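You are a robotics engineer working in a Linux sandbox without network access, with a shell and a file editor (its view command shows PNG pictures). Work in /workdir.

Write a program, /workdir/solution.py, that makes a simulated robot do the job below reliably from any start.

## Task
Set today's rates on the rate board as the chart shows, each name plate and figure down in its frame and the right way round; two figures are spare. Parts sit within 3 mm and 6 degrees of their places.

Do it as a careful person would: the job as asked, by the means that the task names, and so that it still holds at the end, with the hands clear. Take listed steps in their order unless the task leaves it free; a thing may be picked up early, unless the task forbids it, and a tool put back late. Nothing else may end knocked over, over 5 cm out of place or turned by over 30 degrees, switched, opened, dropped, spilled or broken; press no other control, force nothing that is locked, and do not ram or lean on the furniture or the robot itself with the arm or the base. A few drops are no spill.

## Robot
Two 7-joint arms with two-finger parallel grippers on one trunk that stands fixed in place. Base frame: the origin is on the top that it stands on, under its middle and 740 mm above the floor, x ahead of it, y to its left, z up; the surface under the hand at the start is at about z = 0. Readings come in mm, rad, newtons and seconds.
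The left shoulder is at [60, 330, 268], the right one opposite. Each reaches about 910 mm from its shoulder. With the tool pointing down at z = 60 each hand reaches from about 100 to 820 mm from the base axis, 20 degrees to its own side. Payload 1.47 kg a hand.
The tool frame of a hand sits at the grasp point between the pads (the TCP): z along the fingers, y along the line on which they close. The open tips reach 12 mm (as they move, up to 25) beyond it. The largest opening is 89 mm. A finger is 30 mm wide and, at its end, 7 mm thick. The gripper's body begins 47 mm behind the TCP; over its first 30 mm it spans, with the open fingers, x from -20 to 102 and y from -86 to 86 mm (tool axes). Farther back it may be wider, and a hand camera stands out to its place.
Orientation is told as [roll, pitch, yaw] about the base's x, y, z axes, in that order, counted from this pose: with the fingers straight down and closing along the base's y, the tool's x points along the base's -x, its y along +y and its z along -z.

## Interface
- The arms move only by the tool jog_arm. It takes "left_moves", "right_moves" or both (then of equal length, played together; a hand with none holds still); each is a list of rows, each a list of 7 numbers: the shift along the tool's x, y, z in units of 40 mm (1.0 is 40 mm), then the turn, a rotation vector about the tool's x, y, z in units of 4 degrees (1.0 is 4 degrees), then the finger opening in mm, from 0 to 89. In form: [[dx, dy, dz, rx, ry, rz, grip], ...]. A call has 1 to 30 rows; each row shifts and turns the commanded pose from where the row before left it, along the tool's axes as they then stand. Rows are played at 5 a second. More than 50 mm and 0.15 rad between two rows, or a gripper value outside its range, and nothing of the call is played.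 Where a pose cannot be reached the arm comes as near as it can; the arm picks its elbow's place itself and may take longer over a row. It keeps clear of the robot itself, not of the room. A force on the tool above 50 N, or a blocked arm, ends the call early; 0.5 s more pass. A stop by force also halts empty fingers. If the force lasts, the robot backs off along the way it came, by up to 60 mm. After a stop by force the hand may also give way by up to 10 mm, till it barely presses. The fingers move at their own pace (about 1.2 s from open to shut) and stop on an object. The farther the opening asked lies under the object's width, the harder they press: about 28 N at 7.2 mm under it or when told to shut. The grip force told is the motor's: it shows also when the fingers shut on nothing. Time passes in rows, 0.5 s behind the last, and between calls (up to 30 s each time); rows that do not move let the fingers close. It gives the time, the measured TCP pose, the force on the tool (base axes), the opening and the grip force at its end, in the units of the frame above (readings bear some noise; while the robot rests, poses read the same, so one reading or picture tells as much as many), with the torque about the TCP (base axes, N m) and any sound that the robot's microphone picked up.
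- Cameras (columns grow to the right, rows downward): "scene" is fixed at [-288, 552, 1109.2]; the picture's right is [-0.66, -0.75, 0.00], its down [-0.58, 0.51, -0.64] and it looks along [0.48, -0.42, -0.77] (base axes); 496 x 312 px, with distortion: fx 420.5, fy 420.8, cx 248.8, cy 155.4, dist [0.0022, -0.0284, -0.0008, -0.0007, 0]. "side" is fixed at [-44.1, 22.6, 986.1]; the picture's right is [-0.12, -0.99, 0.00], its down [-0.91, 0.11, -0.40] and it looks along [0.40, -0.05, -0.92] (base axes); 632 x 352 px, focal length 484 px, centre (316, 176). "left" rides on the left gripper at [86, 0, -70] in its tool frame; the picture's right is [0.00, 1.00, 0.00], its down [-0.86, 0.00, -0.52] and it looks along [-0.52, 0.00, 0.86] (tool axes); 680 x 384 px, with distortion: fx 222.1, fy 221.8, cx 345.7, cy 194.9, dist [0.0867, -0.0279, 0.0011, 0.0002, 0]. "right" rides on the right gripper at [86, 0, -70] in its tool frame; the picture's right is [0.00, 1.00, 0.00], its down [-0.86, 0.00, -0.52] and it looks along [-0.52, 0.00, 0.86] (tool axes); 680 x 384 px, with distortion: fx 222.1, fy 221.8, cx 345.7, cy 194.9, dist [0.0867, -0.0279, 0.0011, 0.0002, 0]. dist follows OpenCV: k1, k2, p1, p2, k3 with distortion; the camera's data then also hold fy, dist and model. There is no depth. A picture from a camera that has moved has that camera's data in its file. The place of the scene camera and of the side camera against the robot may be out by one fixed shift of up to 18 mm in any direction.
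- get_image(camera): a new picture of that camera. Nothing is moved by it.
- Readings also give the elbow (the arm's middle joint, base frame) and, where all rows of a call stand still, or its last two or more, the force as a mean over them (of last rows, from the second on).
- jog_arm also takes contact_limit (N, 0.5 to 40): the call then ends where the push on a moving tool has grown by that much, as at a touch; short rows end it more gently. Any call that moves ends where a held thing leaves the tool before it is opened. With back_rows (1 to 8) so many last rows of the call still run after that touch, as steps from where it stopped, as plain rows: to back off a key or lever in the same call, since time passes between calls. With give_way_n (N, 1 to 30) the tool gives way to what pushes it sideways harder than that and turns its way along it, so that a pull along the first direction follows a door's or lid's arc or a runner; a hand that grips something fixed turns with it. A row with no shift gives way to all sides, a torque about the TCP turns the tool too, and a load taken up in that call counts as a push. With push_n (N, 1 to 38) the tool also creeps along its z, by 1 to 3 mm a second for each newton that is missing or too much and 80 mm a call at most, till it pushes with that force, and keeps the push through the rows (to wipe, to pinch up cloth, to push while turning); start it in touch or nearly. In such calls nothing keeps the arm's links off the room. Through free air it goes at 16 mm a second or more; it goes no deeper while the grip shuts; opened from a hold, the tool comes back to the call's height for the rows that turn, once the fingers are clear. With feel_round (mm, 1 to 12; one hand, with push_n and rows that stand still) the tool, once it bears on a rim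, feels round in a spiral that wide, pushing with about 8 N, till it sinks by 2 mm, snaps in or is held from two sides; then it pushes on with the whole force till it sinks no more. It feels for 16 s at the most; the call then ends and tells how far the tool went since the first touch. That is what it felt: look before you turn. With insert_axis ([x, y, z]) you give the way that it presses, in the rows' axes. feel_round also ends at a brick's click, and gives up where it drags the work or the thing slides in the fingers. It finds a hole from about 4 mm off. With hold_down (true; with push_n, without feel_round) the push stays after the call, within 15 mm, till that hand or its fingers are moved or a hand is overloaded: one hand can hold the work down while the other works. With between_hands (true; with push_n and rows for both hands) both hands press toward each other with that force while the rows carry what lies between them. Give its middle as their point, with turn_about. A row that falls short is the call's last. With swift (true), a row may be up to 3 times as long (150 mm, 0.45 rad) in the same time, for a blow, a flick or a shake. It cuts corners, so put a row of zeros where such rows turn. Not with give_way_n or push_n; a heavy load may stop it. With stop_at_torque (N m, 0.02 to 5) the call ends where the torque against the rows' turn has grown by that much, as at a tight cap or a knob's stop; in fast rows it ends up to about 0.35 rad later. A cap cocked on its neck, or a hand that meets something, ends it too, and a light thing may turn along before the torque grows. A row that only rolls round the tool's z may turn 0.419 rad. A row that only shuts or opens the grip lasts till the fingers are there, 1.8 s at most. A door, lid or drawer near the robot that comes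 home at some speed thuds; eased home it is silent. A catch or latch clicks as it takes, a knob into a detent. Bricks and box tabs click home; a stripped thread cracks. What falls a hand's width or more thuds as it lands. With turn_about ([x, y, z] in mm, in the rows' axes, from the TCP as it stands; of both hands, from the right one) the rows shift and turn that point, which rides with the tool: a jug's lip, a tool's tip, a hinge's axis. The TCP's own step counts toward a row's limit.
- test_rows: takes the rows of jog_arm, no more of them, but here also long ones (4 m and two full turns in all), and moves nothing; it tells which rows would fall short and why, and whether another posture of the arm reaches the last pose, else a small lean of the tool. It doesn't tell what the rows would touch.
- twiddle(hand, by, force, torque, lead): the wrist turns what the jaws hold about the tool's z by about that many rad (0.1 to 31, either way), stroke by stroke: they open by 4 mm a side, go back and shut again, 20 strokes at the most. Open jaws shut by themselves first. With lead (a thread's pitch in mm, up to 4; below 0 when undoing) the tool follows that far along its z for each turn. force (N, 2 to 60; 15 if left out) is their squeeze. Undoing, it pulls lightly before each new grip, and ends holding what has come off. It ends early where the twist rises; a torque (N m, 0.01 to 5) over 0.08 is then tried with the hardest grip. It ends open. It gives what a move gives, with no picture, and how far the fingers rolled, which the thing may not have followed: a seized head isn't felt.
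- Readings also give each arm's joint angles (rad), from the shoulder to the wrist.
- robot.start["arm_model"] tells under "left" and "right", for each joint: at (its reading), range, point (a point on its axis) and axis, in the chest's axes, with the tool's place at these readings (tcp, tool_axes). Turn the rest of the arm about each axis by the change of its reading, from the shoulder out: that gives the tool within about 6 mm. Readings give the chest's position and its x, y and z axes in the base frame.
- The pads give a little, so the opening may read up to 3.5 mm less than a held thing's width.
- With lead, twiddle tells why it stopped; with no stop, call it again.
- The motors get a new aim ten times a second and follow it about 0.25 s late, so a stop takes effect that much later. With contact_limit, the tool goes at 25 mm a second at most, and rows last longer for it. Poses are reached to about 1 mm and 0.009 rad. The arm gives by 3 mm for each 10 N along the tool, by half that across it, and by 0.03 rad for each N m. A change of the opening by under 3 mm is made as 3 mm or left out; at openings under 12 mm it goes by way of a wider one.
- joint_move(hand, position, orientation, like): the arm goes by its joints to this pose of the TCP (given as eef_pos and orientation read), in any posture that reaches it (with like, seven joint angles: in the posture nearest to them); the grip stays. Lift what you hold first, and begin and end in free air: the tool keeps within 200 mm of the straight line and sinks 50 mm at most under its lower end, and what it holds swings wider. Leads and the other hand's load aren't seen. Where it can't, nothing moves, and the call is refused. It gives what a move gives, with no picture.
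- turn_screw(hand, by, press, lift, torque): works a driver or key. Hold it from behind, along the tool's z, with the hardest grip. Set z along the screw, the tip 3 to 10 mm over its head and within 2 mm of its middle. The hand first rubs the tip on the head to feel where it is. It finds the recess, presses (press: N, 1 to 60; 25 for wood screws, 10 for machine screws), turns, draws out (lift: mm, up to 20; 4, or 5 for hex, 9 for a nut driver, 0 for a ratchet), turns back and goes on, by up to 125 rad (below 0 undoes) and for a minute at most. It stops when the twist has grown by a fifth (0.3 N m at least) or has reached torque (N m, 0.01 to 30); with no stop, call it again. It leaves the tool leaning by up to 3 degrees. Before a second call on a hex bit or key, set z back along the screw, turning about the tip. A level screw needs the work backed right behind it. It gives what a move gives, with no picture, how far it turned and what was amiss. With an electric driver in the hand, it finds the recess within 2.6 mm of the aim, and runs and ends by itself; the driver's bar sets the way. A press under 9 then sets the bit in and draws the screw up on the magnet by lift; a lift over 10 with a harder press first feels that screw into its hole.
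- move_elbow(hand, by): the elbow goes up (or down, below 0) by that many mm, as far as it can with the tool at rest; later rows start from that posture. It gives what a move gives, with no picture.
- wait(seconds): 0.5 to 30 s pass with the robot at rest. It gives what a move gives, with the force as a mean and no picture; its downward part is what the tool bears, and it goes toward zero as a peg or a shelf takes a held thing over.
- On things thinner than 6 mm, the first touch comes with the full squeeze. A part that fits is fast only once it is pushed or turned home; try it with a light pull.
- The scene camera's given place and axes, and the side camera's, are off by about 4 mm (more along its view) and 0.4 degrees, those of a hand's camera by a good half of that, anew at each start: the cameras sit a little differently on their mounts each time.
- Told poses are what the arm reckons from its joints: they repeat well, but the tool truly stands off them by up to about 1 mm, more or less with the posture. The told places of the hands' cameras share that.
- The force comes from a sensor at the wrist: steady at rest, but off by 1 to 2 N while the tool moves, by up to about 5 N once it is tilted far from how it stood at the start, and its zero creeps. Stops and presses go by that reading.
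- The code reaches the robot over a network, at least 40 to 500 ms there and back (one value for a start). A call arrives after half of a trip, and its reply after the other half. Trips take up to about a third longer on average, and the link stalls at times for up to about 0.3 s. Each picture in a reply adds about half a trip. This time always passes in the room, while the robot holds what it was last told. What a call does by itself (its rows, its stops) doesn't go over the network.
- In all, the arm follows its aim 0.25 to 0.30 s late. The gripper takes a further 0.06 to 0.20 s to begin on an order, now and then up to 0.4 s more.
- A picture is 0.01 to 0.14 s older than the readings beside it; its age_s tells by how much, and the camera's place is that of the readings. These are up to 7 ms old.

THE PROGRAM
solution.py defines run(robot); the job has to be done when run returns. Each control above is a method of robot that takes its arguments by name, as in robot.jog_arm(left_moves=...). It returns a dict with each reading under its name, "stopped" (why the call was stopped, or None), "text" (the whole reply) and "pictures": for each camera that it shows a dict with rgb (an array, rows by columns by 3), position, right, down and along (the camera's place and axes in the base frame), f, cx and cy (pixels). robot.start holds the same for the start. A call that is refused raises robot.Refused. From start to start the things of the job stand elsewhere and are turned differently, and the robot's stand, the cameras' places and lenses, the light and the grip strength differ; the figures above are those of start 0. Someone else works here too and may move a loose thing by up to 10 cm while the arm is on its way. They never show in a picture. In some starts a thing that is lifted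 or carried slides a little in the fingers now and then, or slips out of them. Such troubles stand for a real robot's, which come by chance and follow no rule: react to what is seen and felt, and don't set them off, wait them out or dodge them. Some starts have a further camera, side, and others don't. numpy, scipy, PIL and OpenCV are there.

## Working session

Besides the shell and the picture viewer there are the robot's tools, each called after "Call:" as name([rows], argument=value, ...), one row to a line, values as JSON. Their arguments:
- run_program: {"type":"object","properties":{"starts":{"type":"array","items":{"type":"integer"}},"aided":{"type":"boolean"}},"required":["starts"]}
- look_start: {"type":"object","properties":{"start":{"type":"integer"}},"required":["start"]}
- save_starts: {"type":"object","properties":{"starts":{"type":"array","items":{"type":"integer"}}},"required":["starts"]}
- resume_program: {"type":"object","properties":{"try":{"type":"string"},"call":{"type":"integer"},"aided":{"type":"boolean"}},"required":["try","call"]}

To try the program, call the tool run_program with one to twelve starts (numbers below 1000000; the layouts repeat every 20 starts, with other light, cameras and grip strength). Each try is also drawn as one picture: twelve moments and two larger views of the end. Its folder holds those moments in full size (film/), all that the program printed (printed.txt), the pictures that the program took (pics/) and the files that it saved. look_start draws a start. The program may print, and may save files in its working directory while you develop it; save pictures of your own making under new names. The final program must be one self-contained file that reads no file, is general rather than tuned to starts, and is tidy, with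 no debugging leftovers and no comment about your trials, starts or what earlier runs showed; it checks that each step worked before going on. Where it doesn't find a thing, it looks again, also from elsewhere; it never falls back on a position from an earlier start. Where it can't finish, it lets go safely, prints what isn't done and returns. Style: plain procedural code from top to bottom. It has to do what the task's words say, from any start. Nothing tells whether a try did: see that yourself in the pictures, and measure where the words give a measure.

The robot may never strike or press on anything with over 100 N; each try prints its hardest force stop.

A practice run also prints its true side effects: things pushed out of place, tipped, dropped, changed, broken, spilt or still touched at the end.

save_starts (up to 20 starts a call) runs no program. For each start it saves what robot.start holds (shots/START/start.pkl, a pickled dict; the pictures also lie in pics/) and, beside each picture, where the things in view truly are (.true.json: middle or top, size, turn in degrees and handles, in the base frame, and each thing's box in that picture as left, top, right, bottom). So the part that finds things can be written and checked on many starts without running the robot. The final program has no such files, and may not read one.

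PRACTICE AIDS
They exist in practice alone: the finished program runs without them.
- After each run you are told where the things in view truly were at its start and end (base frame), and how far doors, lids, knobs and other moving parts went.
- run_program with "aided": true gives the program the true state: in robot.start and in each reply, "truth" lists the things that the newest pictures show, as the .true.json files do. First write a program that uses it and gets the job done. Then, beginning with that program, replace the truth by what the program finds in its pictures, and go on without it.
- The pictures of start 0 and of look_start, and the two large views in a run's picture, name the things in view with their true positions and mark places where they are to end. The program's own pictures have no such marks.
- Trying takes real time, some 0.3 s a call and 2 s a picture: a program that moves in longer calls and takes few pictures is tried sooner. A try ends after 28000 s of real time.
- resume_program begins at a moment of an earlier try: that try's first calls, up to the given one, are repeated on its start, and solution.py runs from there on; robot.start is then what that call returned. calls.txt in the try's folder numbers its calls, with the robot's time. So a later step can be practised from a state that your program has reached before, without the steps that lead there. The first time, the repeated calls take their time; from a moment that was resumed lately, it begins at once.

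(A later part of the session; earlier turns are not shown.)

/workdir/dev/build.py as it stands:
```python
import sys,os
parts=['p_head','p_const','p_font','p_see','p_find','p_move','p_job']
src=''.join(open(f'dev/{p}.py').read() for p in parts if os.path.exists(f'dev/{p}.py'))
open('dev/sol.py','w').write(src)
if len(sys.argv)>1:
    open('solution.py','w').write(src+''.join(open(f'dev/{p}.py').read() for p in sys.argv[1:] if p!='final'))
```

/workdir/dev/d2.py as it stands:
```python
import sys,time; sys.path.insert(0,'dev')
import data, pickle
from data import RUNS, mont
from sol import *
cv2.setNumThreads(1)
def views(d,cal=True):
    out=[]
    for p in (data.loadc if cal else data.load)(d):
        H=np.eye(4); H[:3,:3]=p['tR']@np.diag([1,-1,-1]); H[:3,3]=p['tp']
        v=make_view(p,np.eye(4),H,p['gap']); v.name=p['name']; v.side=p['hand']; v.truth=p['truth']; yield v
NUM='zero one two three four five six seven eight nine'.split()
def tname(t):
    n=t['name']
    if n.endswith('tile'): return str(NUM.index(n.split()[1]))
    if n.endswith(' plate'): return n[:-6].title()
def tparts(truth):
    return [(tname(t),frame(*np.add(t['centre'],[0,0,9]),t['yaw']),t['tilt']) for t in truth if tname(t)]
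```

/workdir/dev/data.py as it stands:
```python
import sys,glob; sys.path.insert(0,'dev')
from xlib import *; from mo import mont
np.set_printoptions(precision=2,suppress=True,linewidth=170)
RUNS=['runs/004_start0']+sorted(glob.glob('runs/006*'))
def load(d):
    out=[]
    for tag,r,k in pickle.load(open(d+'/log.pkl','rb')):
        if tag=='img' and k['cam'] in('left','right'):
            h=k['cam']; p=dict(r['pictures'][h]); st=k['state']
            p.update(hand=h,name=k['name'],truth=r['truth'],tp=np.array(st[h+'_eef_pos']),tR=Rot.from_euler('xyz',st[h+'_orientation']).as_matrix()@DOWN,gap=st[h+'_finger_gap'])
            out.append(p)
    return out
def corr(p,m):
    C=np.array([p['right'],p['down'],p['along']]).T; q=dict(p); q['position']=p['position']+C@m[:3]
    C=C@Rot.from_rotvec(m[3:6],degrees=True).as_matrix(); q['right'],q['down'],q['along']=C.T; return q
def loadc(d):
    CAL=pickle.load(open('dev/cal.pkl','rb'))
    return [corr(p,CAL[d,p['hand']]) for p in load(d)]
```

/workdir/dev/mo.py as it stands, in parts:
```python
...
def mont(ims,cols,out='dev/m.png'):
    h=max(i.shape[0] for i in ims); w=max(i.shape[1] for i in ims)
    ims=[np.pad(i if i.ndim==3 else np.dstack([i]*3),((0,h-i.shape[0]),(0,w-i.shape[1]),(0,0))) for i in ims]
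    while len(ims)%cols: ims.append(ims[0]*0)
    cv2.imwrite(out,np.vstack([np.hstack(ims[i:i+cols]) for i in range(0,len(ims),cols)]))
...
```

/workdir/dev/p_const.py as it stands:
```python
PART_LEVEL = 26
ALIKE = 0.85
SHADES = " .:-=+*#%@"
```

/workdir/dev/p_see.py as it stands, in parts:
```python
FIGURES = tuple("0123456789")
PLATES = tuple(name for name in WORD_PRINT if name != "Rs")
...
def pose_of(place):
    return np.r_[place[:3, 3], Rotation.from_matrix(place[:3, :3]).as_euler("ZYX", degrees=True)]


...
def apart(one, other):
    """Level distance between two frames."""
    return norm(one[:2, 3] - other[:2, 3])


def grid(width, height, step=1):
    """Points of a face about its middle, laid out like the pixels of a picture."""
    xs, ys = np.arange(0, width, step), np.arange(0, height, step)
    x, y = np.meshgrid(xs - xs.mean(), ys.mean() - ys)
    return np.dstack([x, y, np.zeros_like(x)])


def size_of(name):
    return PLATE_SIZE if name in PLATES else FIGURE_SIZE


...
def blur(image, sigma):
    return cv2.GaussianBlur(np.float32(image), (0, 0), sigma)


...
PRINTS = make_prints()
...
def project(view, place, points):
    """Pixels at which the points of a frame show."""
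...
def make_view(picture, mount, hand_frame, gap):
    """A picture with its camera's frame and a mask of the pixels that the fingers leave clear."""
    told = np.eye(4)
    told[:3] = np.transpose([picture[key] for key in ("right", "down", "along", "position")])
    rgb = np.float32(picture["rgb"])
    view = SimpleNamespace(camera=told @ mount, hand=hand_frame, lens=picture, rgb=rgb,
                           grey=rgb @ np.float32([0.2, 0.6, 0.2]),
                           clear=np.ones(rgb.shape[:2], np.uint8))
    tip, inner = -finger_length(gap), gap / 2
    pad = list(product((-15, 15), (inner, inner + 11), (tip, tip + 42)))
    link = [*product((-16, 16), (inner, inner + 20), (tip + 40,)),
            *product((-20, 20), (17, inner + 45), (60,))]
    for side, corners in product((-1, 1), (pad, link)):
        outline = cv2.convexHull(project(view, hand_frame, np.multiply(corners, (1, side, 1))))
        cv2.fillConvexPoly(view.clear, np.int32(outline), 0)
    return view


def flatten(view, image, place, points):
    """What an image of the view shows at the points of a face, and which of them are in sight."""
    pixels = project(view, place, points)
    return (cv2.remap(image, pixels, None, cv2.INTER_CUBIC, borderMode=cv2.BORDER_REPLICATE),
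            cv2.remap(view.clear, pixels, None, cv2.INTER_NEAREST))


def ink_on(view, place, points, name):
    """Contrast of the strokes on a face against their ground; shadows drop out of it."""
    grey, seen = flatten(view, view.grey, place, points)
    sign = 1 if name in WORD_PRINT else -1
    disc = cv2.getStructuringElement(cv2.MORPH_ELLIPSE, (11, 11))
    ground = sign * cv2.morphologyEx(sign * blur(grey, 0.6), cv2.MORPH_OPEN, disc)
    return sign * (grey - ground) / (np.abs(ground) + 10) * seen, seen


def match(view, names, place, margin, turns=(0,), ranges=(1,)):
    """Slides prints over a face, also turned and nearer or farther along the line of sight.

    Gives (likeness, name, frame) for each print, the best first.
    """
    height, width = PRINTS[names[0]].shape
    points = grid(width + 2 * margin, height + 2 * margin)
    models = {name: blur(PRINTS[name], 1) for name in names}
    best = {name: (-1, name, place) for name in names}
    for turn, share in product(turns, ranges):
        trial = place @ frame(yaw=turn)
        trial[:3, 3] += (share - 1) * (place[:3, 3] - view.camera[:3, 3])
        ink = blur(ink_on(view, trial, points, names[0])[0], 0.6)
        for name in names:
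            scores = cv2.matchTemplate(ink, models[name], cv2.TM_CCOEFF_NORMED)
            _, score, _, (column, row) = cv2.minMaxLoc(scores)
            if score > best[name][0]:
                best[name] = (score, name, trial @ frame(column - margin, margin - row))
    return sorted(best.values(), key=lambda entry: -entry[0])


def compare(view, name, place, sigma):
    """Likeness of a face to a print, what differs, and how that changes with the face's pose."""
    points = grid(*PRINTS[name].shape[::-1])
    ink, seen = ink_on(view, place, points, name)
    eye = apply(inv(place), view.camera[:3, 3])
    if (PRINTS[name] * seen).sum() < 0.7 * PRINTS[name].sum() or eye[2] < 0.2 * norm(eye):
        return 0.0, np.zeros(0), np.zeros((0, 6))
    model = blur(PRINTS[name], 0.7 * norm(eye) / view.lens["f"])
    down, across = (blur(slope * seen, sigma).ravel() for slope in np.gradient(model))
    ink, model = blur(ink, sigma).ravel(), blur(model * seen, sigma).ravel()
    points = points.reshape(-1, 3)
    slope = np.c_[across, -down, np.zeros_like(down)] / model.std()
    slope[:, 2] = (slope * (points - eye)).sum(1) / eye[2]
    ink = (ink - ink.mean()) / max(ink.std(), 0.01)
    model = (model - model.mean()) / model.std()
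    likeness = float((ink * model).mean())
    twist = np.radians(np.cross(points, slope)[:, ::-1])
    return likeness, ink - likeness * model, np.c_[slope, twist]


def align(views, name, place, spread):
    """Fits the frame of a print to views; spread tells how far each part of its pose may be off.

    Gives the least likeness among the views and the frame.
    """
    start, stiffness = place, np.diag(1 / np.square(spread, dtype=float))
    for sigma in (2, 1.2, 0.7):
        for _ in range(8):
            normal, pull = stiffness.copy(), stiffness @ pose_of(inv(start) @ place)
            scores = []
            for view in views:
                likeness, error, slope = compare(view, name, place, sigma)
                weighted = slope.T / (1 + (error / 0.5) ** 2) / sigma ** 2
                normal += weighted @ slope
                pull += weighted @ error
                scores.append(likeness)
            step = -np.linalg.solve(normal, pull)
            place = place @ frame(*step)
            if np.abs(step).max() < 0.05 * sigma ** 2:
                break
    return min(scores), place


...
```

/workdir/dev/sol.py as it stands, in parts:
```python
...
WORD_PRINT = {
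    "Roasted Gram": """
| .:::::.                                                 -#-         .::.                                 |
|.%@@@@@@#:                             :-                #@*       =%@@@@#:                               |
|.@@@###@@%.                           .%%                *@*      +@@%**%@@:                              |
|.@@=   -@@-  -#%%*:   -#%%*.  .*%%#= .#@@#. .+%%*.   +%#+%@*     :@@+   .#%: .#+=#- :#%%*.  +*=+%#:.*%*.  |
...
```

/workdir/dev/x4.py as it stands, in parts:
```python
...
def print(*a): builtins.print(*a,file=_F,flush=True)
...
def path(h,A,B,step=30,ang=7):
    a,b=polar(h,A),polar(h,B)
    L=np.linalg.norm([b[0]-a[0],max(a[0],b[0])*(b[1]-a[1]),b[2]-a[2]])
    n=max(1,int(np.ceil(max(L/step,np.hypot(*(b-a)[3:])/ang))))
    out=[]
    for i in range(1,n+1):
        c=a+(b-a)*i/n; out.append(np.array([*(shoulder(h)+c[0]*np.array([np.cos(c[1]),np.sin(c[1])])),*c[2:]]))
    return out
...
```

View /workdir/dev/m.png

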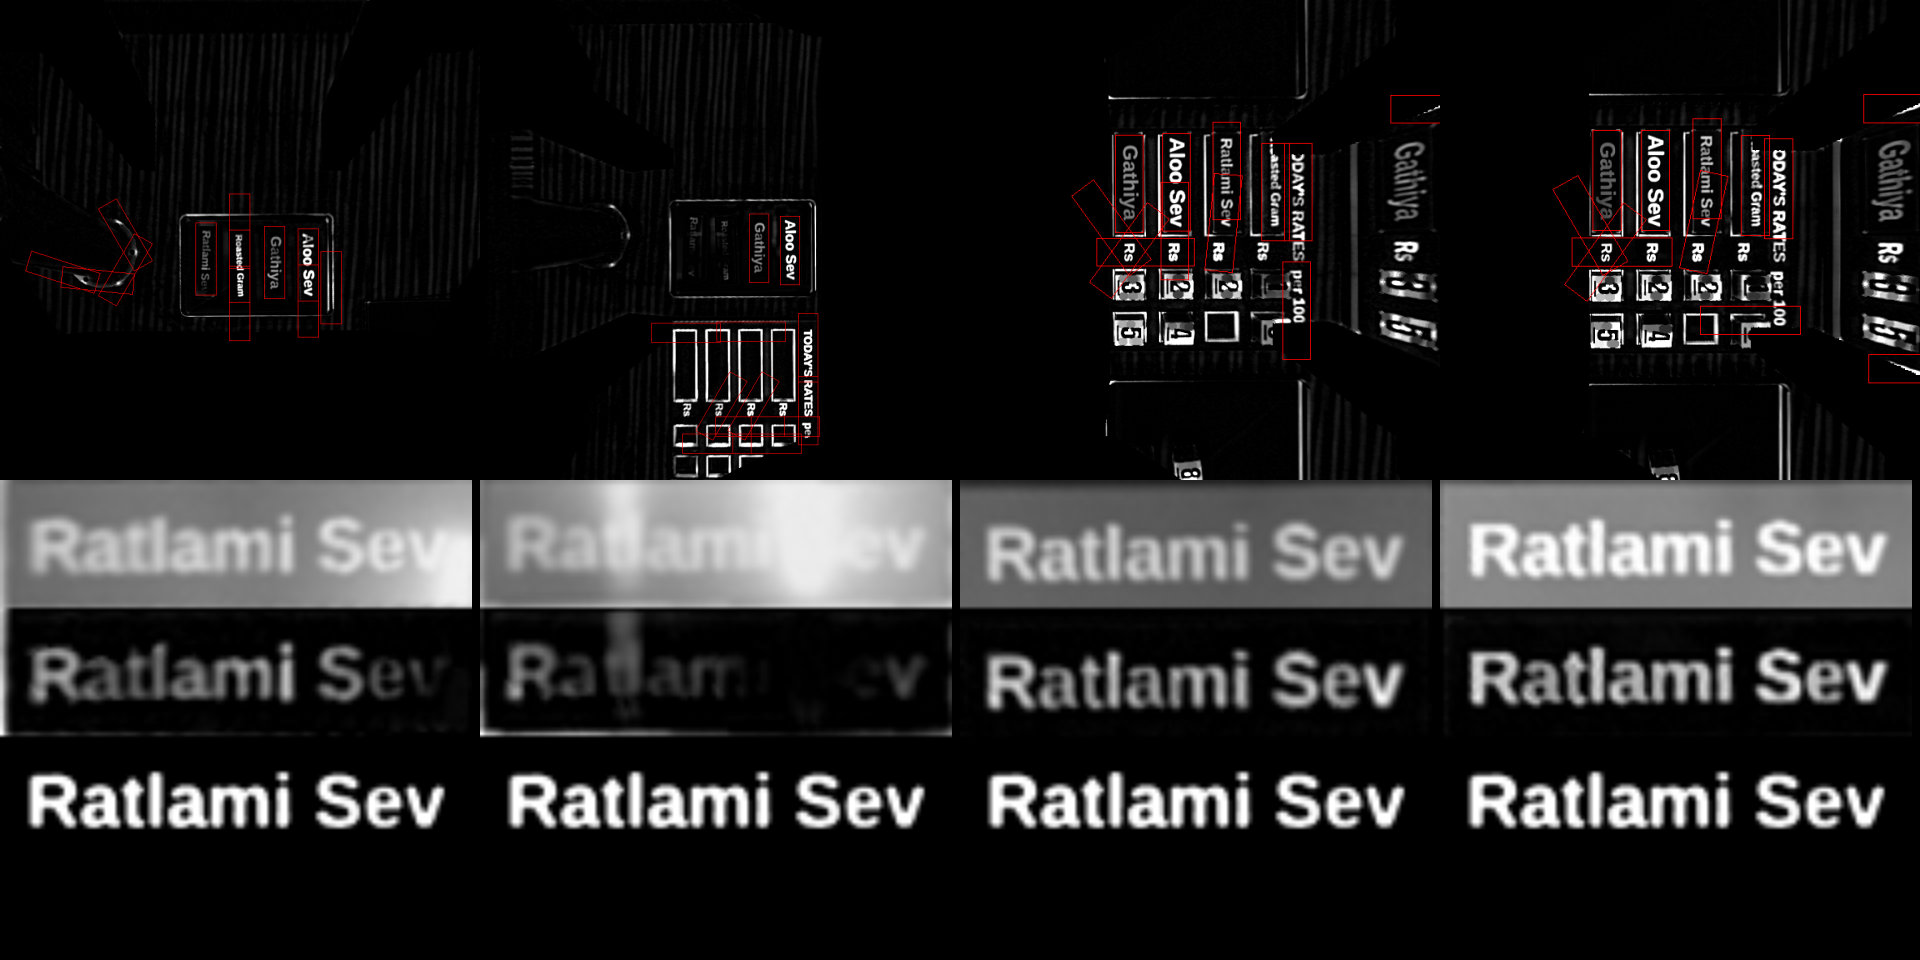

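```bash
cd /workdir && python3 - <<'E'
import re
s=open('dev/p_see.py').read()
a=s.index('def ink_on'); b=s.index('def match(')
s=s[:a]+'''def ink_on(view, place, points, name):
    """Contrast of the strokes on a face against their ground; shadows drop out of it."""
    grey, seen = flatten(view, view.grey, place, points)
    sign = 1 if name in WORD_PRINT else -1
    disc = cv2.getStructuringElement(cv2.MORPH_ELLIPSE, (K.disc, K.disc))
    ground = sign * cv2.morphologyEx(sign * blur(grey, 0.6), cv2.MORPH_OPEN, disc)
    return sign * (grey - ground) / (np.abs(ground) + 10) * seen, seen


def strokes(ink, sigma):
    """The fine pattern of the ink, brought to one contrast all over the face."""
    detail = blur(ink, sigma) - blur(ink, sigma + K.hp)
    return detail / np.sqrt(blur(detail ** 2, K.loc) + K.fl * detail.var() + 1e-5)


'''+s[b:]
a=s.index('    model = blur(PRINTS[name], 0.7'); b=s.index('    points = points.reshape(-1, 3)')
s=s[:a]+'''    model = strokes(blur(PRINTS[name], K.bl * norm(eye) / view.lens["f"]) * seen, sigma)
    down, across = ((slope * seen).ravel() for slope in np.gradient(model))
    ink, model = (strokes(ink, sigma) * seen).ravel(), (model * seen).ravel()
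'''+s[b:]
open('dev/p_see.py','w').write(s)
open('dev/p_const.py','a').write('K=SimpleNamespace(disc=15,hp=1.5,loc=6,fl=0.5,bl=0.7)\n')
E
python3 dev/build.py
cat > dev/e2.py <<'E'
from d2 import *
import sol
SET=[]
for d in RUNS:
  for v in views(d):
    cat=v.name.split(':')[0]
    if cat not in('survey','final','pre','hover'): continue
    v.rgb=None; v.lens={k:x for k,x in v.lens.items() if k!='rgb'}
    for n,F,tilt in tparts(v.truth):
        px=project(v,F,grid(*np.subtract(size_of(n),8),4)); eye=v.camera[:3,3]-F[:3,3]
        if tilt or cv2.remap(v.clear,px,None,0).mean()<.97 or norm(eye)>340: continue
        if cat in('pre','hover') and apart(F,v.hand)>10: continue
        if cat=='hover' and F[2,3]<50: continue
        if cat in('survey','final') and n in FIGURES and (len(SET)*7+int(F[0,3]))%3: continue
        SET.append((cat+('P' if n in PLATES else 'F'),v,n,F))
base=dict(vars(sol.K))
for a in sys.argv[1:]:
    vars(sol.K).update(base); vars(sol.K).update(eval('dict(%s)'%a)); R={}; t0=time.time(); N={}
    for cat,v,n,F in SET:
        sc,G=align([v],n,F,(10,10,10,20,5,5)); e=pose_of(inv(F)@G); R.setdefault(cat,[]).append([sc,*e])
        if cat[:3] in('pre','hov'): N.setdefault(n,[]).append(e)
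    print(a,'%.0fms'%((time.time()-t0)/len(SET)*1e3),' | '.join('%s %.2f/%.2f z%.1f±%.1f t%.1f'%(c[:2]+c[-1],np.percentile(r[:,0],10),np.median(r[:,0]),np.median(r[:,3]),r[r[:,0]>.7,3].std(),np.percentile(np.hypot(r[:,5],r[:,6]),90)) for c,r in sorted((c,np.array(r)) for c,r in R.items())))
print({n[:3]:np.round(np.mean(e,0),1).tolist() for n,e in N.items()})
E
python3 dev/e2.py "" disc=11 disc=21 hp=1 hp=3 bl=0.4 bl=1 loc=3 fl=0.1 ""
```

```text
 16ms fiF 0.95/0.99 z-1.2±2.0 t3.5 | fiP 0.94/0.98 z-0.3±0.7 t1.8 | hoF 0.95/0.97 z1.3±1.1 t3.0 | hoP 0.95/0.97 z-0.5±0.4 t0.7 | prF 0.98/0.99 z-0.2±0.5 t3.4 | prP 0.97/0.98 z-0.4±0.2 t0.5 | suF 0.95/0.98 z-4.3±4.9 t9.4 | suP 0.67/0.95 z-0.3±1.1 t4.5
disc=11 14ms fiF 0.94/0.99 z-1.4±2.8 t4.6 | fiP 0.93/0.97 z-0.4±0.8 t1.5 | hoF 0.96/0.97 z1.3±0.9 t3.6 | hoP 0.95/0.97 z-0.5±0.4 t0.6 | prF 0.98/0.99 z-0.3±0.5 t3.7 | prP 0.96/0.97 z-0.4±0.2 t0.6 | suF 0.92/0.97 z-5.5±6.2 t12.0 | suP 0.66/0.93 z-0.6±1.1 t6.2
disc=21 14ms fiF 0.95/0.99 z-0.7±1.9 t3.5 | fiP 0.94/0.98 z-0.2±0.7 t1.9 | hoF 0.94/0.96 z1.2±1.1 t2.4 | hoP 0.95/0.97 z-0.5±0.4 t0.6 | prF 0.97/0.99 z-0.1±0.5 t3.4 | prP 0.97/0.98 z-0.3±0.2 t0.5 | suF 0.94/0.98 z-2.8±2.7 t7.8 | suP 0.67/0.95 z-0.3±1.1 t4.2
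hp=1 18ms fiF 0.93/0.98 z-0.8±1.9 t3.5 | fiP 0.93/0.97 z-0.2±0.7 t1.9 | hoF 0.94/0.96 z1.3±1.1 t2.9 | hoP 0.95/0.97 z-0.5±0.4 t0.7 | prF 0.97/0.99 z-0.2±0.5 t3.1 | prP 0.96/0.97 z-0.4±0.2 t0.5 | suF 0.94/0.97 z-4.5±4.9 t9.3 | suP 0.66/0.94 z-0.3±1.1 t3.9
hp=3 18ms fiF 0.97/0.99 z-1.2±2.1 t3.6 | fiP 0.95/0.98 z-0.4±0.7 t1.6 | hoF 0.95/0.96 z1.3±1.1 t3.1 | hoP 0.95/0.97 z-0.5±0.4 t0.6 | prF 0.98/0.99 z-0.2±0.5 t4.6 | prP 0.97/0.98 z-0.3±0.2 t0.5 | suF 0.96/0.98 z-4.5±4.7 t8.9 | suP 0.67/0.96 z-0.4±1.2 t5.9
bl=0.4 14ms fiF 0.91/0.98 z-0.2±1.3 t2.1 | fiP 0.91/0.97 z0.2±1.1 t2.9 | hoF 0.95/0.97 z1.3±1.1 t2.9 | hoP 0.95/0.97 z-0.4±0.4 t0.7 | prF 0.97/0.99 z-0.2±0.5 t2.8 | prP 0.97/0.98 z-0.2±0.2 t0.5 | suF 0.91/0.97 z-1.9±3.2 t5.5 | suP 0.61/0.93 z0.4±1.5 t4.2
bl=1 18ms fiF 0.94/0.97 z-2.1±3.6 t5.8 | fiP 0.93/0.96 z-1.0±1.1 t2.6 | hoF 0.95/0.96 z1.5±1.1 t3.5 | hoP 0.95/0.97 z-0.6±0.4 t0.7 | prF 0.97/0.98 z-0.2±0.5 t4.6 | prP 0.96/0.97 z-0.6±0.2 t0.6 | suF 0.87/0.95 z-6.5±6.7 t16.9 | suP 0.68/0.93 z-2.1±1.6 t11.0
loc=3 15ms fiF 0.94/0.99 z-1.3±2.0 t3.4 | fiP 0.94/0.97 z-0.4±0.7 t1.8 | hoF 0.93/0.96 z1.4±1.1 t3.0 | hoP 0.95/0.97 z-0.5±0.4 t0.7 | prF 0.97/0.99 z-0.2±0.5 t3.3 | prP 0.96/0.97 z-0.4±0.2 t0.5 | suF 0.94/0.98 z-4.6±5.1 t9.5 | suP 0.66/0.94 z-0.4±1.2 t5.4
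fl=0.1 13ms fiF 0.95/0.99 z-1.2±1.9 t3.4 | fiP 0.94/0.97 z-0.3±0.6 t1.7 | hoF 0.95/0.96 z1.3±1.1 t3.0 | hoP 0.94/0.97 z-0.5±0.4 t0.7 | prF 0.98/0.99 z-0.2±0.5 t3.3 | prP 0.96/0.97 z-0.4±0.2 t0.5 | suF 0.95/0.98 z-4.4±4.9 t9.3 | suP 0.66/0.93 z-0.4±1.1 t4.2
 17ms fiF 0.95/0.99 z-1.2±2.0 t3.5 | fiP 0.94/0.98 z-0.3±0.7 t1.8 | hoF 0.95/0.97 z1.3±1.1 t3.0 | hoP 0.95/0.97 z-0.5±0.4 t0.7 | prF 0.98/0.99 z-0.2±0.5 t3.4 | prP 0.97/0.98 z-0.4±0.2 t0.5 | suF 0.95/0.98 z-4.3±4.9 t9.4 | suP 0.67/0.95 z-0.3±1.1 t4.5
{'Roa': [0.3, 0.3, -0.3, 0.6, -0.2, 0.4], 'Rat': [-0.3, 0.1, -0.3, 0.6, -0.1, 0.2], 'Alo': [-0.1, 0.2, -0.5, 0.6, -0.1, 0.0], 'Gat': [-0.4, 0.2, -0.5, 0.3, 0.0, 0.1], '1': [-0.7, -0.1, 0.2, 0.2, 2.4, -0.4], '6': [-0.9, 0.5, 1.0, -0.2, 1.6, -1.0], '2': [-0.6, 0.1, 0.5, 0.1, 1.3, -0.2], '4': [-2.2, 0.3, 1.9, 0.0, 2.4, -0.3], '3': [-0.7, -0.1, 0.3, -0.1, 0.5, -0.1], '5': [-1.0, 0.0, 0.7, -0.2, 1.7, -0.4], '7': [-1.0, 0.2, 0.5, 0.2, 1.1, 0.1]}
```

```bash
cd /workdir && sed -i 's/disc=15,hp=1.5,loc=6,fl=0.5,bl=0.7/disc=21,hp=1.5,loc=6,fl=0.3,bl=0.5/' dev/p_const.py && python3 dev/build.py && python3 - <<'E'
import sys; sys.path.insert(0,'dev')
from d2 import *
ims=[]
for d in RUNS[:4]:
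  for v in views(d):
    if not v.name.startswith(('hover:fig')): continue
    for n,F,tilt in tparts(v.truth):
        if apart(F,v.hand)<10 and F[2,3]>50 and n in '143':
            sc,G=align([v],n,F,(10,10,10,20,5,5)); print(n,np.round(pose_of(inv(v.hand)@F),1).tolist(),np.round(pose_of(inv(v.hand)@G),1).tolist(),round(sc,2))
            P=grid(28,32); a,seen=ink_on(v,G,P,n); m=strokes(blur(PRINTS[n],.3)*seen,.7)*seen; k=strokes(a,.7)*seen
            st=np.hstack([flatten(v,v.grey,G,P)[0]*2,a*255,128+60*k,128+60*m,128+100*(k-m)])
            ims.append(np.hstack([cv2.resize(np.uint8(np.clip(v.rgb[200:290,300:390,::-1]*2,0,255)),(160,160)),np.dstack([cv2.resize(np.uint8(np.clip(st,0,255)),None,fx=5,fy=5,interpolation=0)]*3)]))
mont(ims,2)
E
```

```text
1 [0.1, 0.2, -14.9, -179.9, 0.0, -0.3] [0.3, -0.1, -13.9, -179.4, 0.5, 0.0] 0.95
4 [0.4, -0.7, -15.1, 179.9, -0.3, 0.1] [2.6, -0.9, -11.9, -179.9, 2.2, -0.2] 0.95
3 [-0.4, -0.2, -14.7, -179.0, -0.2, 0.1] [0.2, -0.3, -13.5, -179.8, 0.7, -0.1] 0.97
1 [-0.2, -0.1, -15.8, -179.8, -0.4, -0.1] [1.8, 0.1, -15.3, 179.7, -0.4, 0.8] 0.94
4 [0.2, -0.4, -15.4, 179.8, -0.1, 0.3] [6.7, -1.0, -10.1, 179.9, 3.5, 0.7] 0.94
3 [0.2, -0.1, -14.1, -179.9, 0.1, 0.0] [2.5, -0.2, -13.6, 179.6, 0.7, 0.1] 0.96
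1 [-0.7, -0.7, -14.6, 179.7, 0.1, -0.1] [2.4, -0.1, -11.9, -180.0, 0.5, 1.0] 0.93
4 [0.4, -0.0, -15.3, 179.7, -0.1, 0.1] [3.7, -0.4, -12.0, -179.4, 2.2, 0.6] 0.95
3 [-0.6, 0.0, -13.6, 179.9, 0.1, -0.0] [1.5, -0.1, -12.7, 179.6, -0.3, -0.0] 0.95
1 [0.5, 0.7, -15.9, 179.9, 0.1, -0.1] [2.1, 0.2, -14.8, -179.6, 0.6, 0.3] 0.94
4 [-1.0, -0.6, -15.2, 179.6, 0.2, -0.0] [3.1, -1.1, -11.5, 180.0, 2.3, 0.2] 0.93
3 [0.1, 0.4, -14.8, -179.8, 0.1, 0.0] [2.2, -0.3, -13.5, 179.5, 1.9, -0.3] 0.96
```

View /workdir/dev/m.png

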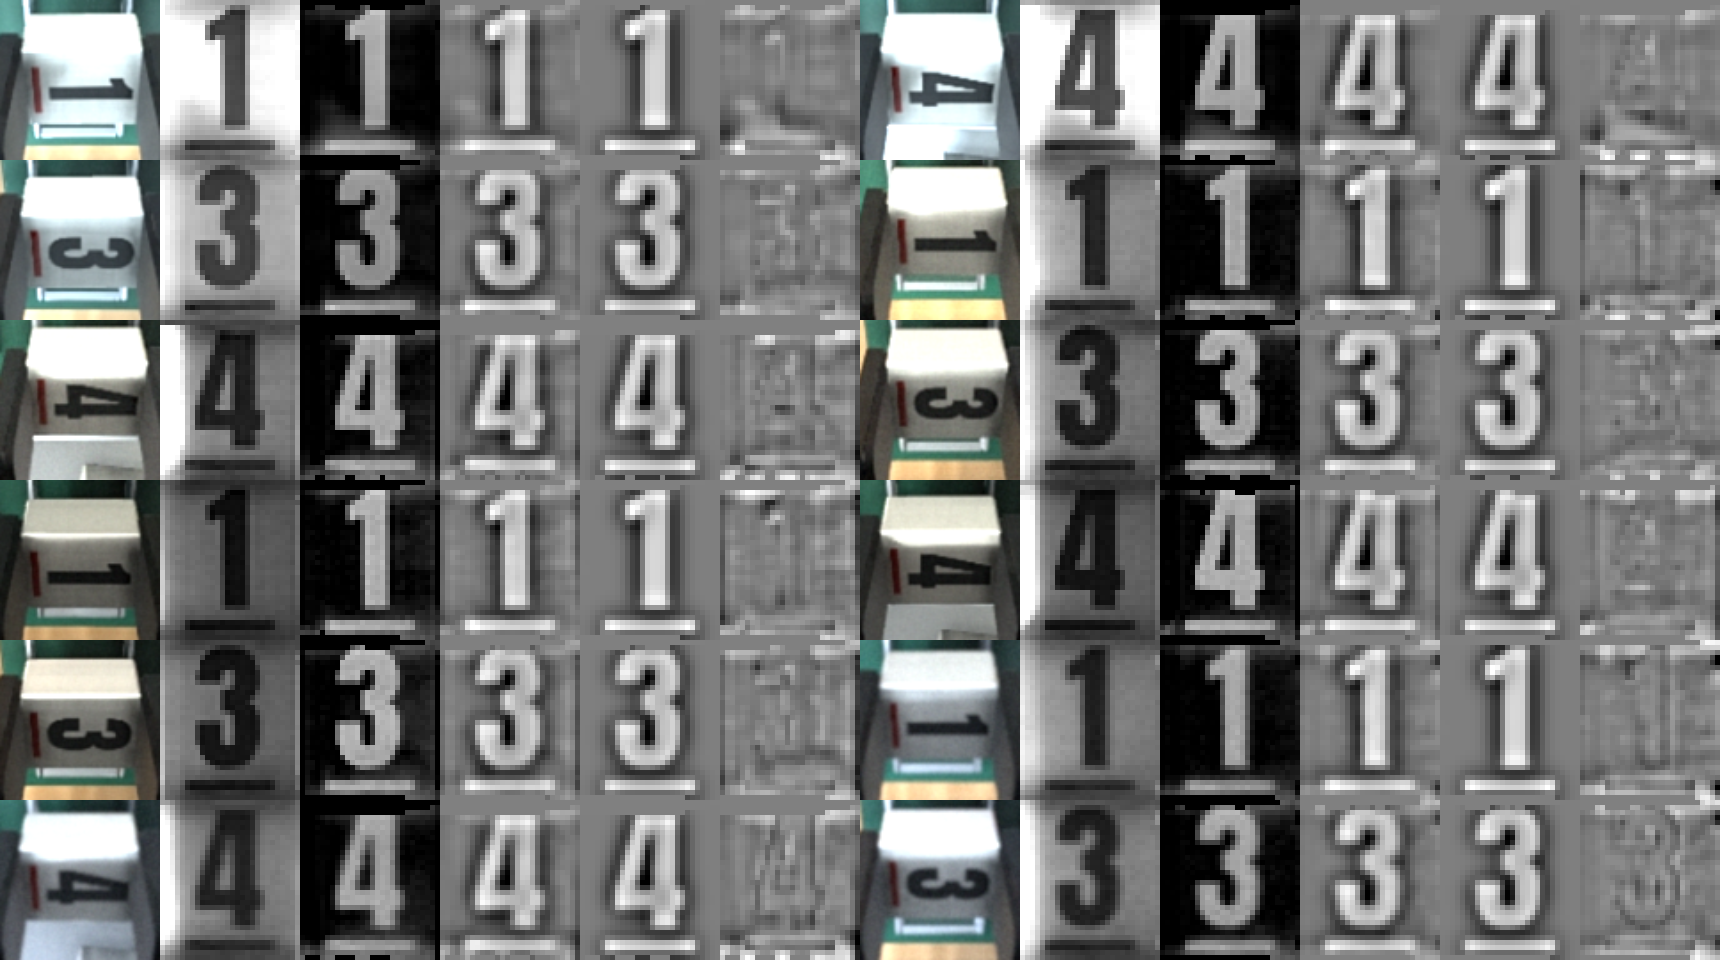

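```bash
cd /workdir && python3 - <<'E'
s=open('dev/p_see.py').read()
s=s.replace("pad = list(product((-15, 15), (inner, inner + 11), (tip, tip + 42)))","pad = list(product((-15, 15), (inner + 1, inner + 11), (tip, tip + 42)))").replace("(inner, inner + 20)","(inner + 1, inner + 20)").replace("np.int32(outline)","np.int32(outline.round())")
s=s.replace('''    return sign * (grey - ground) / (np.abs(ground) + 10) * seen, seen''','''    if K.log: return sign * np.log(np.abs(grey) + K.log), seen
    return sign * (grey - ground) / (np.abs(ground) + 10), seen''')
s=s.replace('''view.lens["f"]) * seen, sigma)''','''view.lens["f"]), sigma)''')
s=s.replace("(error / 0.5)","(error / K.c)")
open('dev/p_see.py','w').write(s)
E
sed -i 's/bl=0.5/bl=0.5,log=0,c=0.5/' dev/p_const.py; python3 dev/build.py; python3 dev/e2.py "" c=0.25 hp=0.7 log=10 log=60 log=60,hp=0.7 log=60,hp=0.7,c=0.25 log=300,hp=0.7,c=0.25 hp=0.7,c=0.25
```

```text
 19ms fiF 0.92/0.99 z-0.4±1.4 t2.5 | fiP 0.92/0.98 z0.1±0.9 t2.7 | hoF 0.90/0.93 z1.8±0.6 t2.1 | hoP 0.95/0.96 z-0.5±0.4 t0.6 | prF 0.97/0.98 z-0.1±0.5 t3.0 | prP 0.97/0.98 z-0.2±0.2 t0.5 | suF 0.90/0.98 z-0.9±2.5 t5.4 | suP 0.63/0.94 z0.2±1.3 t4.6
c=0.25 21ms fiF 0.91/0.99 z-0.3±1.3 t2.5 | fiP 0.91/0.98 z0.2±1.1 t3.0 | hoF 0.89/0.93 z1.4±0.5 t1.6 | hoP 0.95/0.96 z-0.4±0.4 t0.6 | prF 0.97/0.98 z-0.0±0.5 t3.0 | prP 0.96/0.98 z-0.3±0.2 t0.5 | suF 0.90/0.98 z-0.7±2.5 t4.1 | suP 0.62/0.94 z0.2±1.5 t4.8
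hp=0.7 16ms fiF 0.86/0.98 z-0.2±1.4 t3.2 | fiP 0.90/0.96 z0.2±1.0 t3.1 | hoF 0.89/0.93 z1.3±0.5 t1.8 | hoP 0.93/0.96 z-0.5±0.4 t0.6 | prF 0.95/0.98 z-0.2±0.5 t2.4 | prP 0.95/0.97 z-0.2±0.2 t0.5 | suF 0.85/0.97 z-0.9±2.7 t5.2 | suP 0.59/0.91 z0.3±1.2 t4.8
log=10 22ms fiF 0.90/0.97 z-2.4±3.8 t6.8 | fiP 0.84/0.95 z0.5±1.6 t4.2 | hoF 0.87/0.92 z1.6±0.7 t3.5 | hoP 0.84/0.87 z-0.4±0.4 t0.7 | prF 0.94/0.98 z-0.0±0.6 t5.7 | prP 0.94/0.96 z-0.0±0.2 t0.6 | suF 0.88/0.94 z-4.9±4.1 t14.1 | suP 0.55/0.89 z0.8±1.9 t7.0
log=60 22ms fiF 0.91/0.98 z-1.7±2.6 t4.9 | fiP 0.86/0.96 z0.4±1.3 t3.8 | hoF 0.78/0.88 z1.7±0.6 t2.5 | hoP 0.86/0.90 z-0.4±0.4 t0.7 | prF 0.95/0.98 z0.0±0.5 t4.2 | prP 0.95/0.97 z-0.1±0.2 t0.6 | suF 0.90/0.96 z-4.0±3.3 t10.7 | suP 0.56/0.91 z0.6±1.6 t6.6
log=60,hp=0.7 24ms fiF 0.85/0.96 z-2.4±2.6 t4.8 | fiP 0.83/0.95 z0.5±1.5 t4.3 | hoF 0.81/0.90 z1.4±0.5 t2.4 | hoP 0.86/0.91 z-0.4±0.4 t0.6 | prF 0.92/0.97 z-0.2±0.6 t2.9 | prP 0.94/0.96 z-0.0±0.2 t0.6 | suF 0.84/0.93 z-4.7±3.4 t9.8 | suP 0.52/0.87 z0.7±1.7 t7.4
log=60,hp=0.7,c=0.25 27ms fiF 0.83/0.95 z-2.1±2.1 t4.4 | fiP 0.83/0.94 z0.5±1.6 t4.7 | hoF 0.79/0.90 z1.2±0.5 t2.0 | hoP 0.86/0.91 z-0.4±0.4 t0.5 | prF 0.91/0.97 z-0.3±0.6 t2.7 | prP 0.94/0.96 z0.0±0.2 t0.6 | suF 0.83/0.92 z-3.8±3.2 t6.6 | suP 0.53/0.87 z0.7±1.8 t6.7
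log=300,hp=0.7,c=0.25 25ms fiF 0.84/0.97 z-0.6±1.5 t3.9 | fiP 0.85/0.95 z0.4±1.3 t4.1 | hoF 0.70/0.86 z1.2±0.5 t1.5 | hoP 0.88/0.93 z-0.4±0.4 t0.5 | prF 0.93/0.97 z-0.1±0.5 t2.4 | prP 0.95/0.96 z-0.1±0.2 t0.5 | suF 0.84/0.95 z-1.6±2.7 t4.9 | suP 0.55/0.89 z0.6±1.5 t6.4
hp=0.7,c=0.25 24ms fiF 0.85/0.97 z-0.0±1.4 t3.9 | fiP 0.89/0.96 z0.3±1.1 t3.5 | hoF 0.89/0.93 z1.2±0.4 t1.4 | hoP 0.93/0.96 z-0.5±0.4 t0.6 | prF 0.95/0.98 z-0.2±0.5 t2.5 | prP 0.95/0.97 z-0.2±0.2 t0.5 | suF 0.84/0.96 z-0.8±2.7 t4.8 | suP 0.58/0.91 z0.3±1.4 t5.2
{'Roa': [0.4, 0.3, -0.2, 0.6, -0.2, 0.3], 'Rat': [-0.2, 0.1, -0.2, 0.6, -0.1, 0.2], 'Alo': [-0.1, 0.2, -0.5, 0.6, -0.1, -0.0], 'Gat': [-0.3, 0.2, -0.4, 0.3, -0.0, 0.1], '1': [-0.5, -0.1, 0.1, 0.5, 1.1, -0.2], '6': [-0.7, 0.4, 0.7, 0.2, 0.2, -0.6], '2': [-0.5, 0.1, 0.4, 0.4, 0.2, 0.1], '4': [-1.1, 0.1, 0.8, 0.2, 0.3, -0.1], '3': [-0.8, -0.1, 0.4, 0.2, -0.2, -0.0], '5': [-1.0, 0.0, 0.7, -0.1, 0.8, -0.2], '7': [-0.8, 0.2, 0.3, 0.6, -0.2, 0.2]}
```

```bash
cd /workdir && python3 - <<'E'
s=open('dev/p_see.py').read()
s=s.replace('''    if K.log: return sign * np.log(np.abs(grey) + K.log), seen\n''','')
for a,b in dict(disc=21,hp=1.5,loc=6,fl=0.3,bl=0.5,c=0.3).items(): s=s.replace('K.'+a,str(b))
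open('dev/p_see.py','w').write(s)
E
python3 dev/build.py; python3 - <<'E'
import sys; sys.path.insert(0,'dev')
from d2 import *
N={}
for d in RUNS:
  out=[]
  for v in views(d):
    if not v.name.startswith(('hover','lift')): continue
    for n,F,tilt in tparts(v.truth):
        if apart(F,v.hand)<10 and F[2,3]>50:
            sc,G=align([v],n,F,(5,5,5,5,5,5)); p=pose_of(inv(v.hand)@G); q=pose_of(inv(v.hand)@F); p[3]=(p[3]+45)%90-45;q[3]=(q[3]+45)%90-45
            N.setdefault(n,[]).append(p); 
            if v.name[0]=='l': ref=p;rq=q
            else: out.append('%s %.1f(%.1f) dx%.1f dz%.1f;'%(n[:3],p[3],q[3],(p-ref)[0],(p-ref)[2]))
  print(d[9:],*out)
for n,p in N.items(): print(n,np.median(p,0).round(2))
E
```

```text
start0 Roa 0.3(-0.2) dx0.2 dz0.3; Rat 0.2(-0.3) dx-0.1 dz0.2; Alo 0.5(0.1) dx-0.8 dz-0.3; Gat 0.2(0.3) dx-0.5 dz-0.4; 1 0.6(0.1) dx-0.2 dz-0.2; 6 -0.4(-0.1) dx0.0 dz-0.0; 2 -0.3(-0.2) dx0.7 dz0.0; 2 -0.1(0.9) dx0.5 dz0.4; 4 0.0(-0.1) dx-0.0 dz-0.2; 3 0.6(1.0) dx0.4 dz0.0; 5 -0.0(0.6) dx0.6 dz0.6;
start1 Roa 1.6(-0.1) dx-0.4 dz1.2; Rat 1.6(-0.2) dx0.2 dz-0.6; Alo 1.6(-0.1) dx-0.6 dz0.3; Gat 1.5(0.4) dx-0.6 dz-0.4; 1 0.1(0.2) dx-0.6 dz-0.2; 2 0.1(0.0) dx0.2 dz0.2; 7 -0.8(0.1) dx-0.4 dz-0.4; 2 -0.7(-0.2) dx1.5 dz0.3; 4 0.1(-0.2) dx1.2 dz1.5; 3 -0.4(0.1) dx-0.2 dz-0.5; 5 -0.9(-0.4) dx0.4 dz0.9;
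start10 Gat -0.1(-0.2) dx0.1 dz0.5; 1 0.4(-0.3) dx-1.9 dz-1.0; 2 0.2(-0.2) dx0.1 dz-0.4; 2 -0.0(-0.1) dx-0.3 dz-0.0; 4 0.6(-0.3) dx0.8 dz0.2; 3 -0.2(-0.1) dx0.2 dz0.1; 5 0.3(-0.3) dx1.0 dz0.2;
start13 Roa 0.2(-0.1) dx-0.8 dz0.0; Rat 0.3(-0.1) dx-0.0 dz-0.2; Alo 0.3(-0.1) dx0.0 dz-0.1; Gat 0.2(-0.1) dx-0.3 dz-2.7; 1 0.7(-0.1) dx-0.2 dz-1.1; 6 -0.5(-0.2) dx1.3 dz0.5; 2 0.6(0.1) dx0.1 dz-1.8; 2 0.3(-0.1) dx0.2 dz0.6; 4 -0.1(-0.4) dx-0.2 dz-0.8; 3 -0.3(0.2) dx-0.8 dz-0.2; 5 -0.6(-0.2) dx-0.2 dz0.1;
start16 Roa -0.3(-0.2) dx0.1 dz-0.1; Rat -0.5(0.0) dx-0.1 dz0.2; Alo -0.3(0.0) dx-0.3 dz-3.3; Gat -0.4(0.0) dx0.2 dz-4.3; 1 2.1(0.1) dx-0.1 dz-0.3; 2 1.1(-0.0) dx-0.0 dz-0.0; 7 1.3(0.1) dx-0.6 dz-0.9; 2 1.5(-0.0) dx-0.2 dz-0.0; 4 1.2(-0.3) dx0.8 dz0.5; 3 0.8(0.1) dx0.3 dz0.2; 5 1.4(-0.2) dx1.0 dz1.2;
start4 Roa 0.8(0.0) dx-0.1 dz-0.0; Alo 0.7(-0.2) dx0.2 dz-0.1; Gat 0.4(-0.2) dx0.2 dz0.0; 1 0.7(-0.1) dx-1.9 dz-1.5; 2 -0.2(-0.1) dx-0.1 dz-0.0; 7 -0.2(-0.1) dx-0.0 dz-0.1; 2 0.6(-0.1) dx2.1 dz-0.2; 4 -0.3(-0.2) dx0.5 dz-0.0; 3 -0.1(0.0) dx-0.4 dz-0.1; 5 -0.3(0.0) dx1.2 dz0.5;
start7 Roa 1.0(0.1) dx-0.2 dz0.1; Rat 1.0(-0.0) dx-0.0 dz-0.0; Alo 1.2(-0.0) dx-0.1 dz-3.7; 1 -0.2(-0.2) dx-0.6 dz-0.4; 6 0.4(0.1) dx0.4 dz-1.9; 2 0.6(-0.3) dx0.3 dz-0.2; 7 0.2(0.0) dx-0.1 dz-0.4; 3 0.3(0.1) dx-0.6 dz-0.5; 5 0.7(0.1) dx0.2 dz-0.1; 4 0.1(0.0) dx0.3 dz-0.2;
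Roasted Gram [  0.37   0.24 -14.7    0.4   -0.21   0.34]
Ratlami Sev [ -0.28   0.09 -15.34   0.33  -0.12   0.2 ]
Aloo Sev [ -0.03   0.2  -14.84   0.47  -0.05   0.15]
Gathiya [  0.07   0.48 -14.82   0.17  -0.14   0.09]
1 [  2.21  -0.04 -13.4    0.47  -0.74   0.12]
6 [  2.    -0.06 -13.97  -0.36   0.67  -0.79]
2 [  1.28  -0.25 -13.77   0.25   1.01  -0.13]
4 [  1.65  -0.37 -13.23   0.01   1.39  -0.11]
3 [  1.62  -0.23 -13.42  -0.22   0.77  -0.11]
5 [  1.77  -0.21 -14.24  -0.09   0.97  -0.18]
7 [  2.77  -0.2  -13.01  -0.03  -1.05  -0.44]
```

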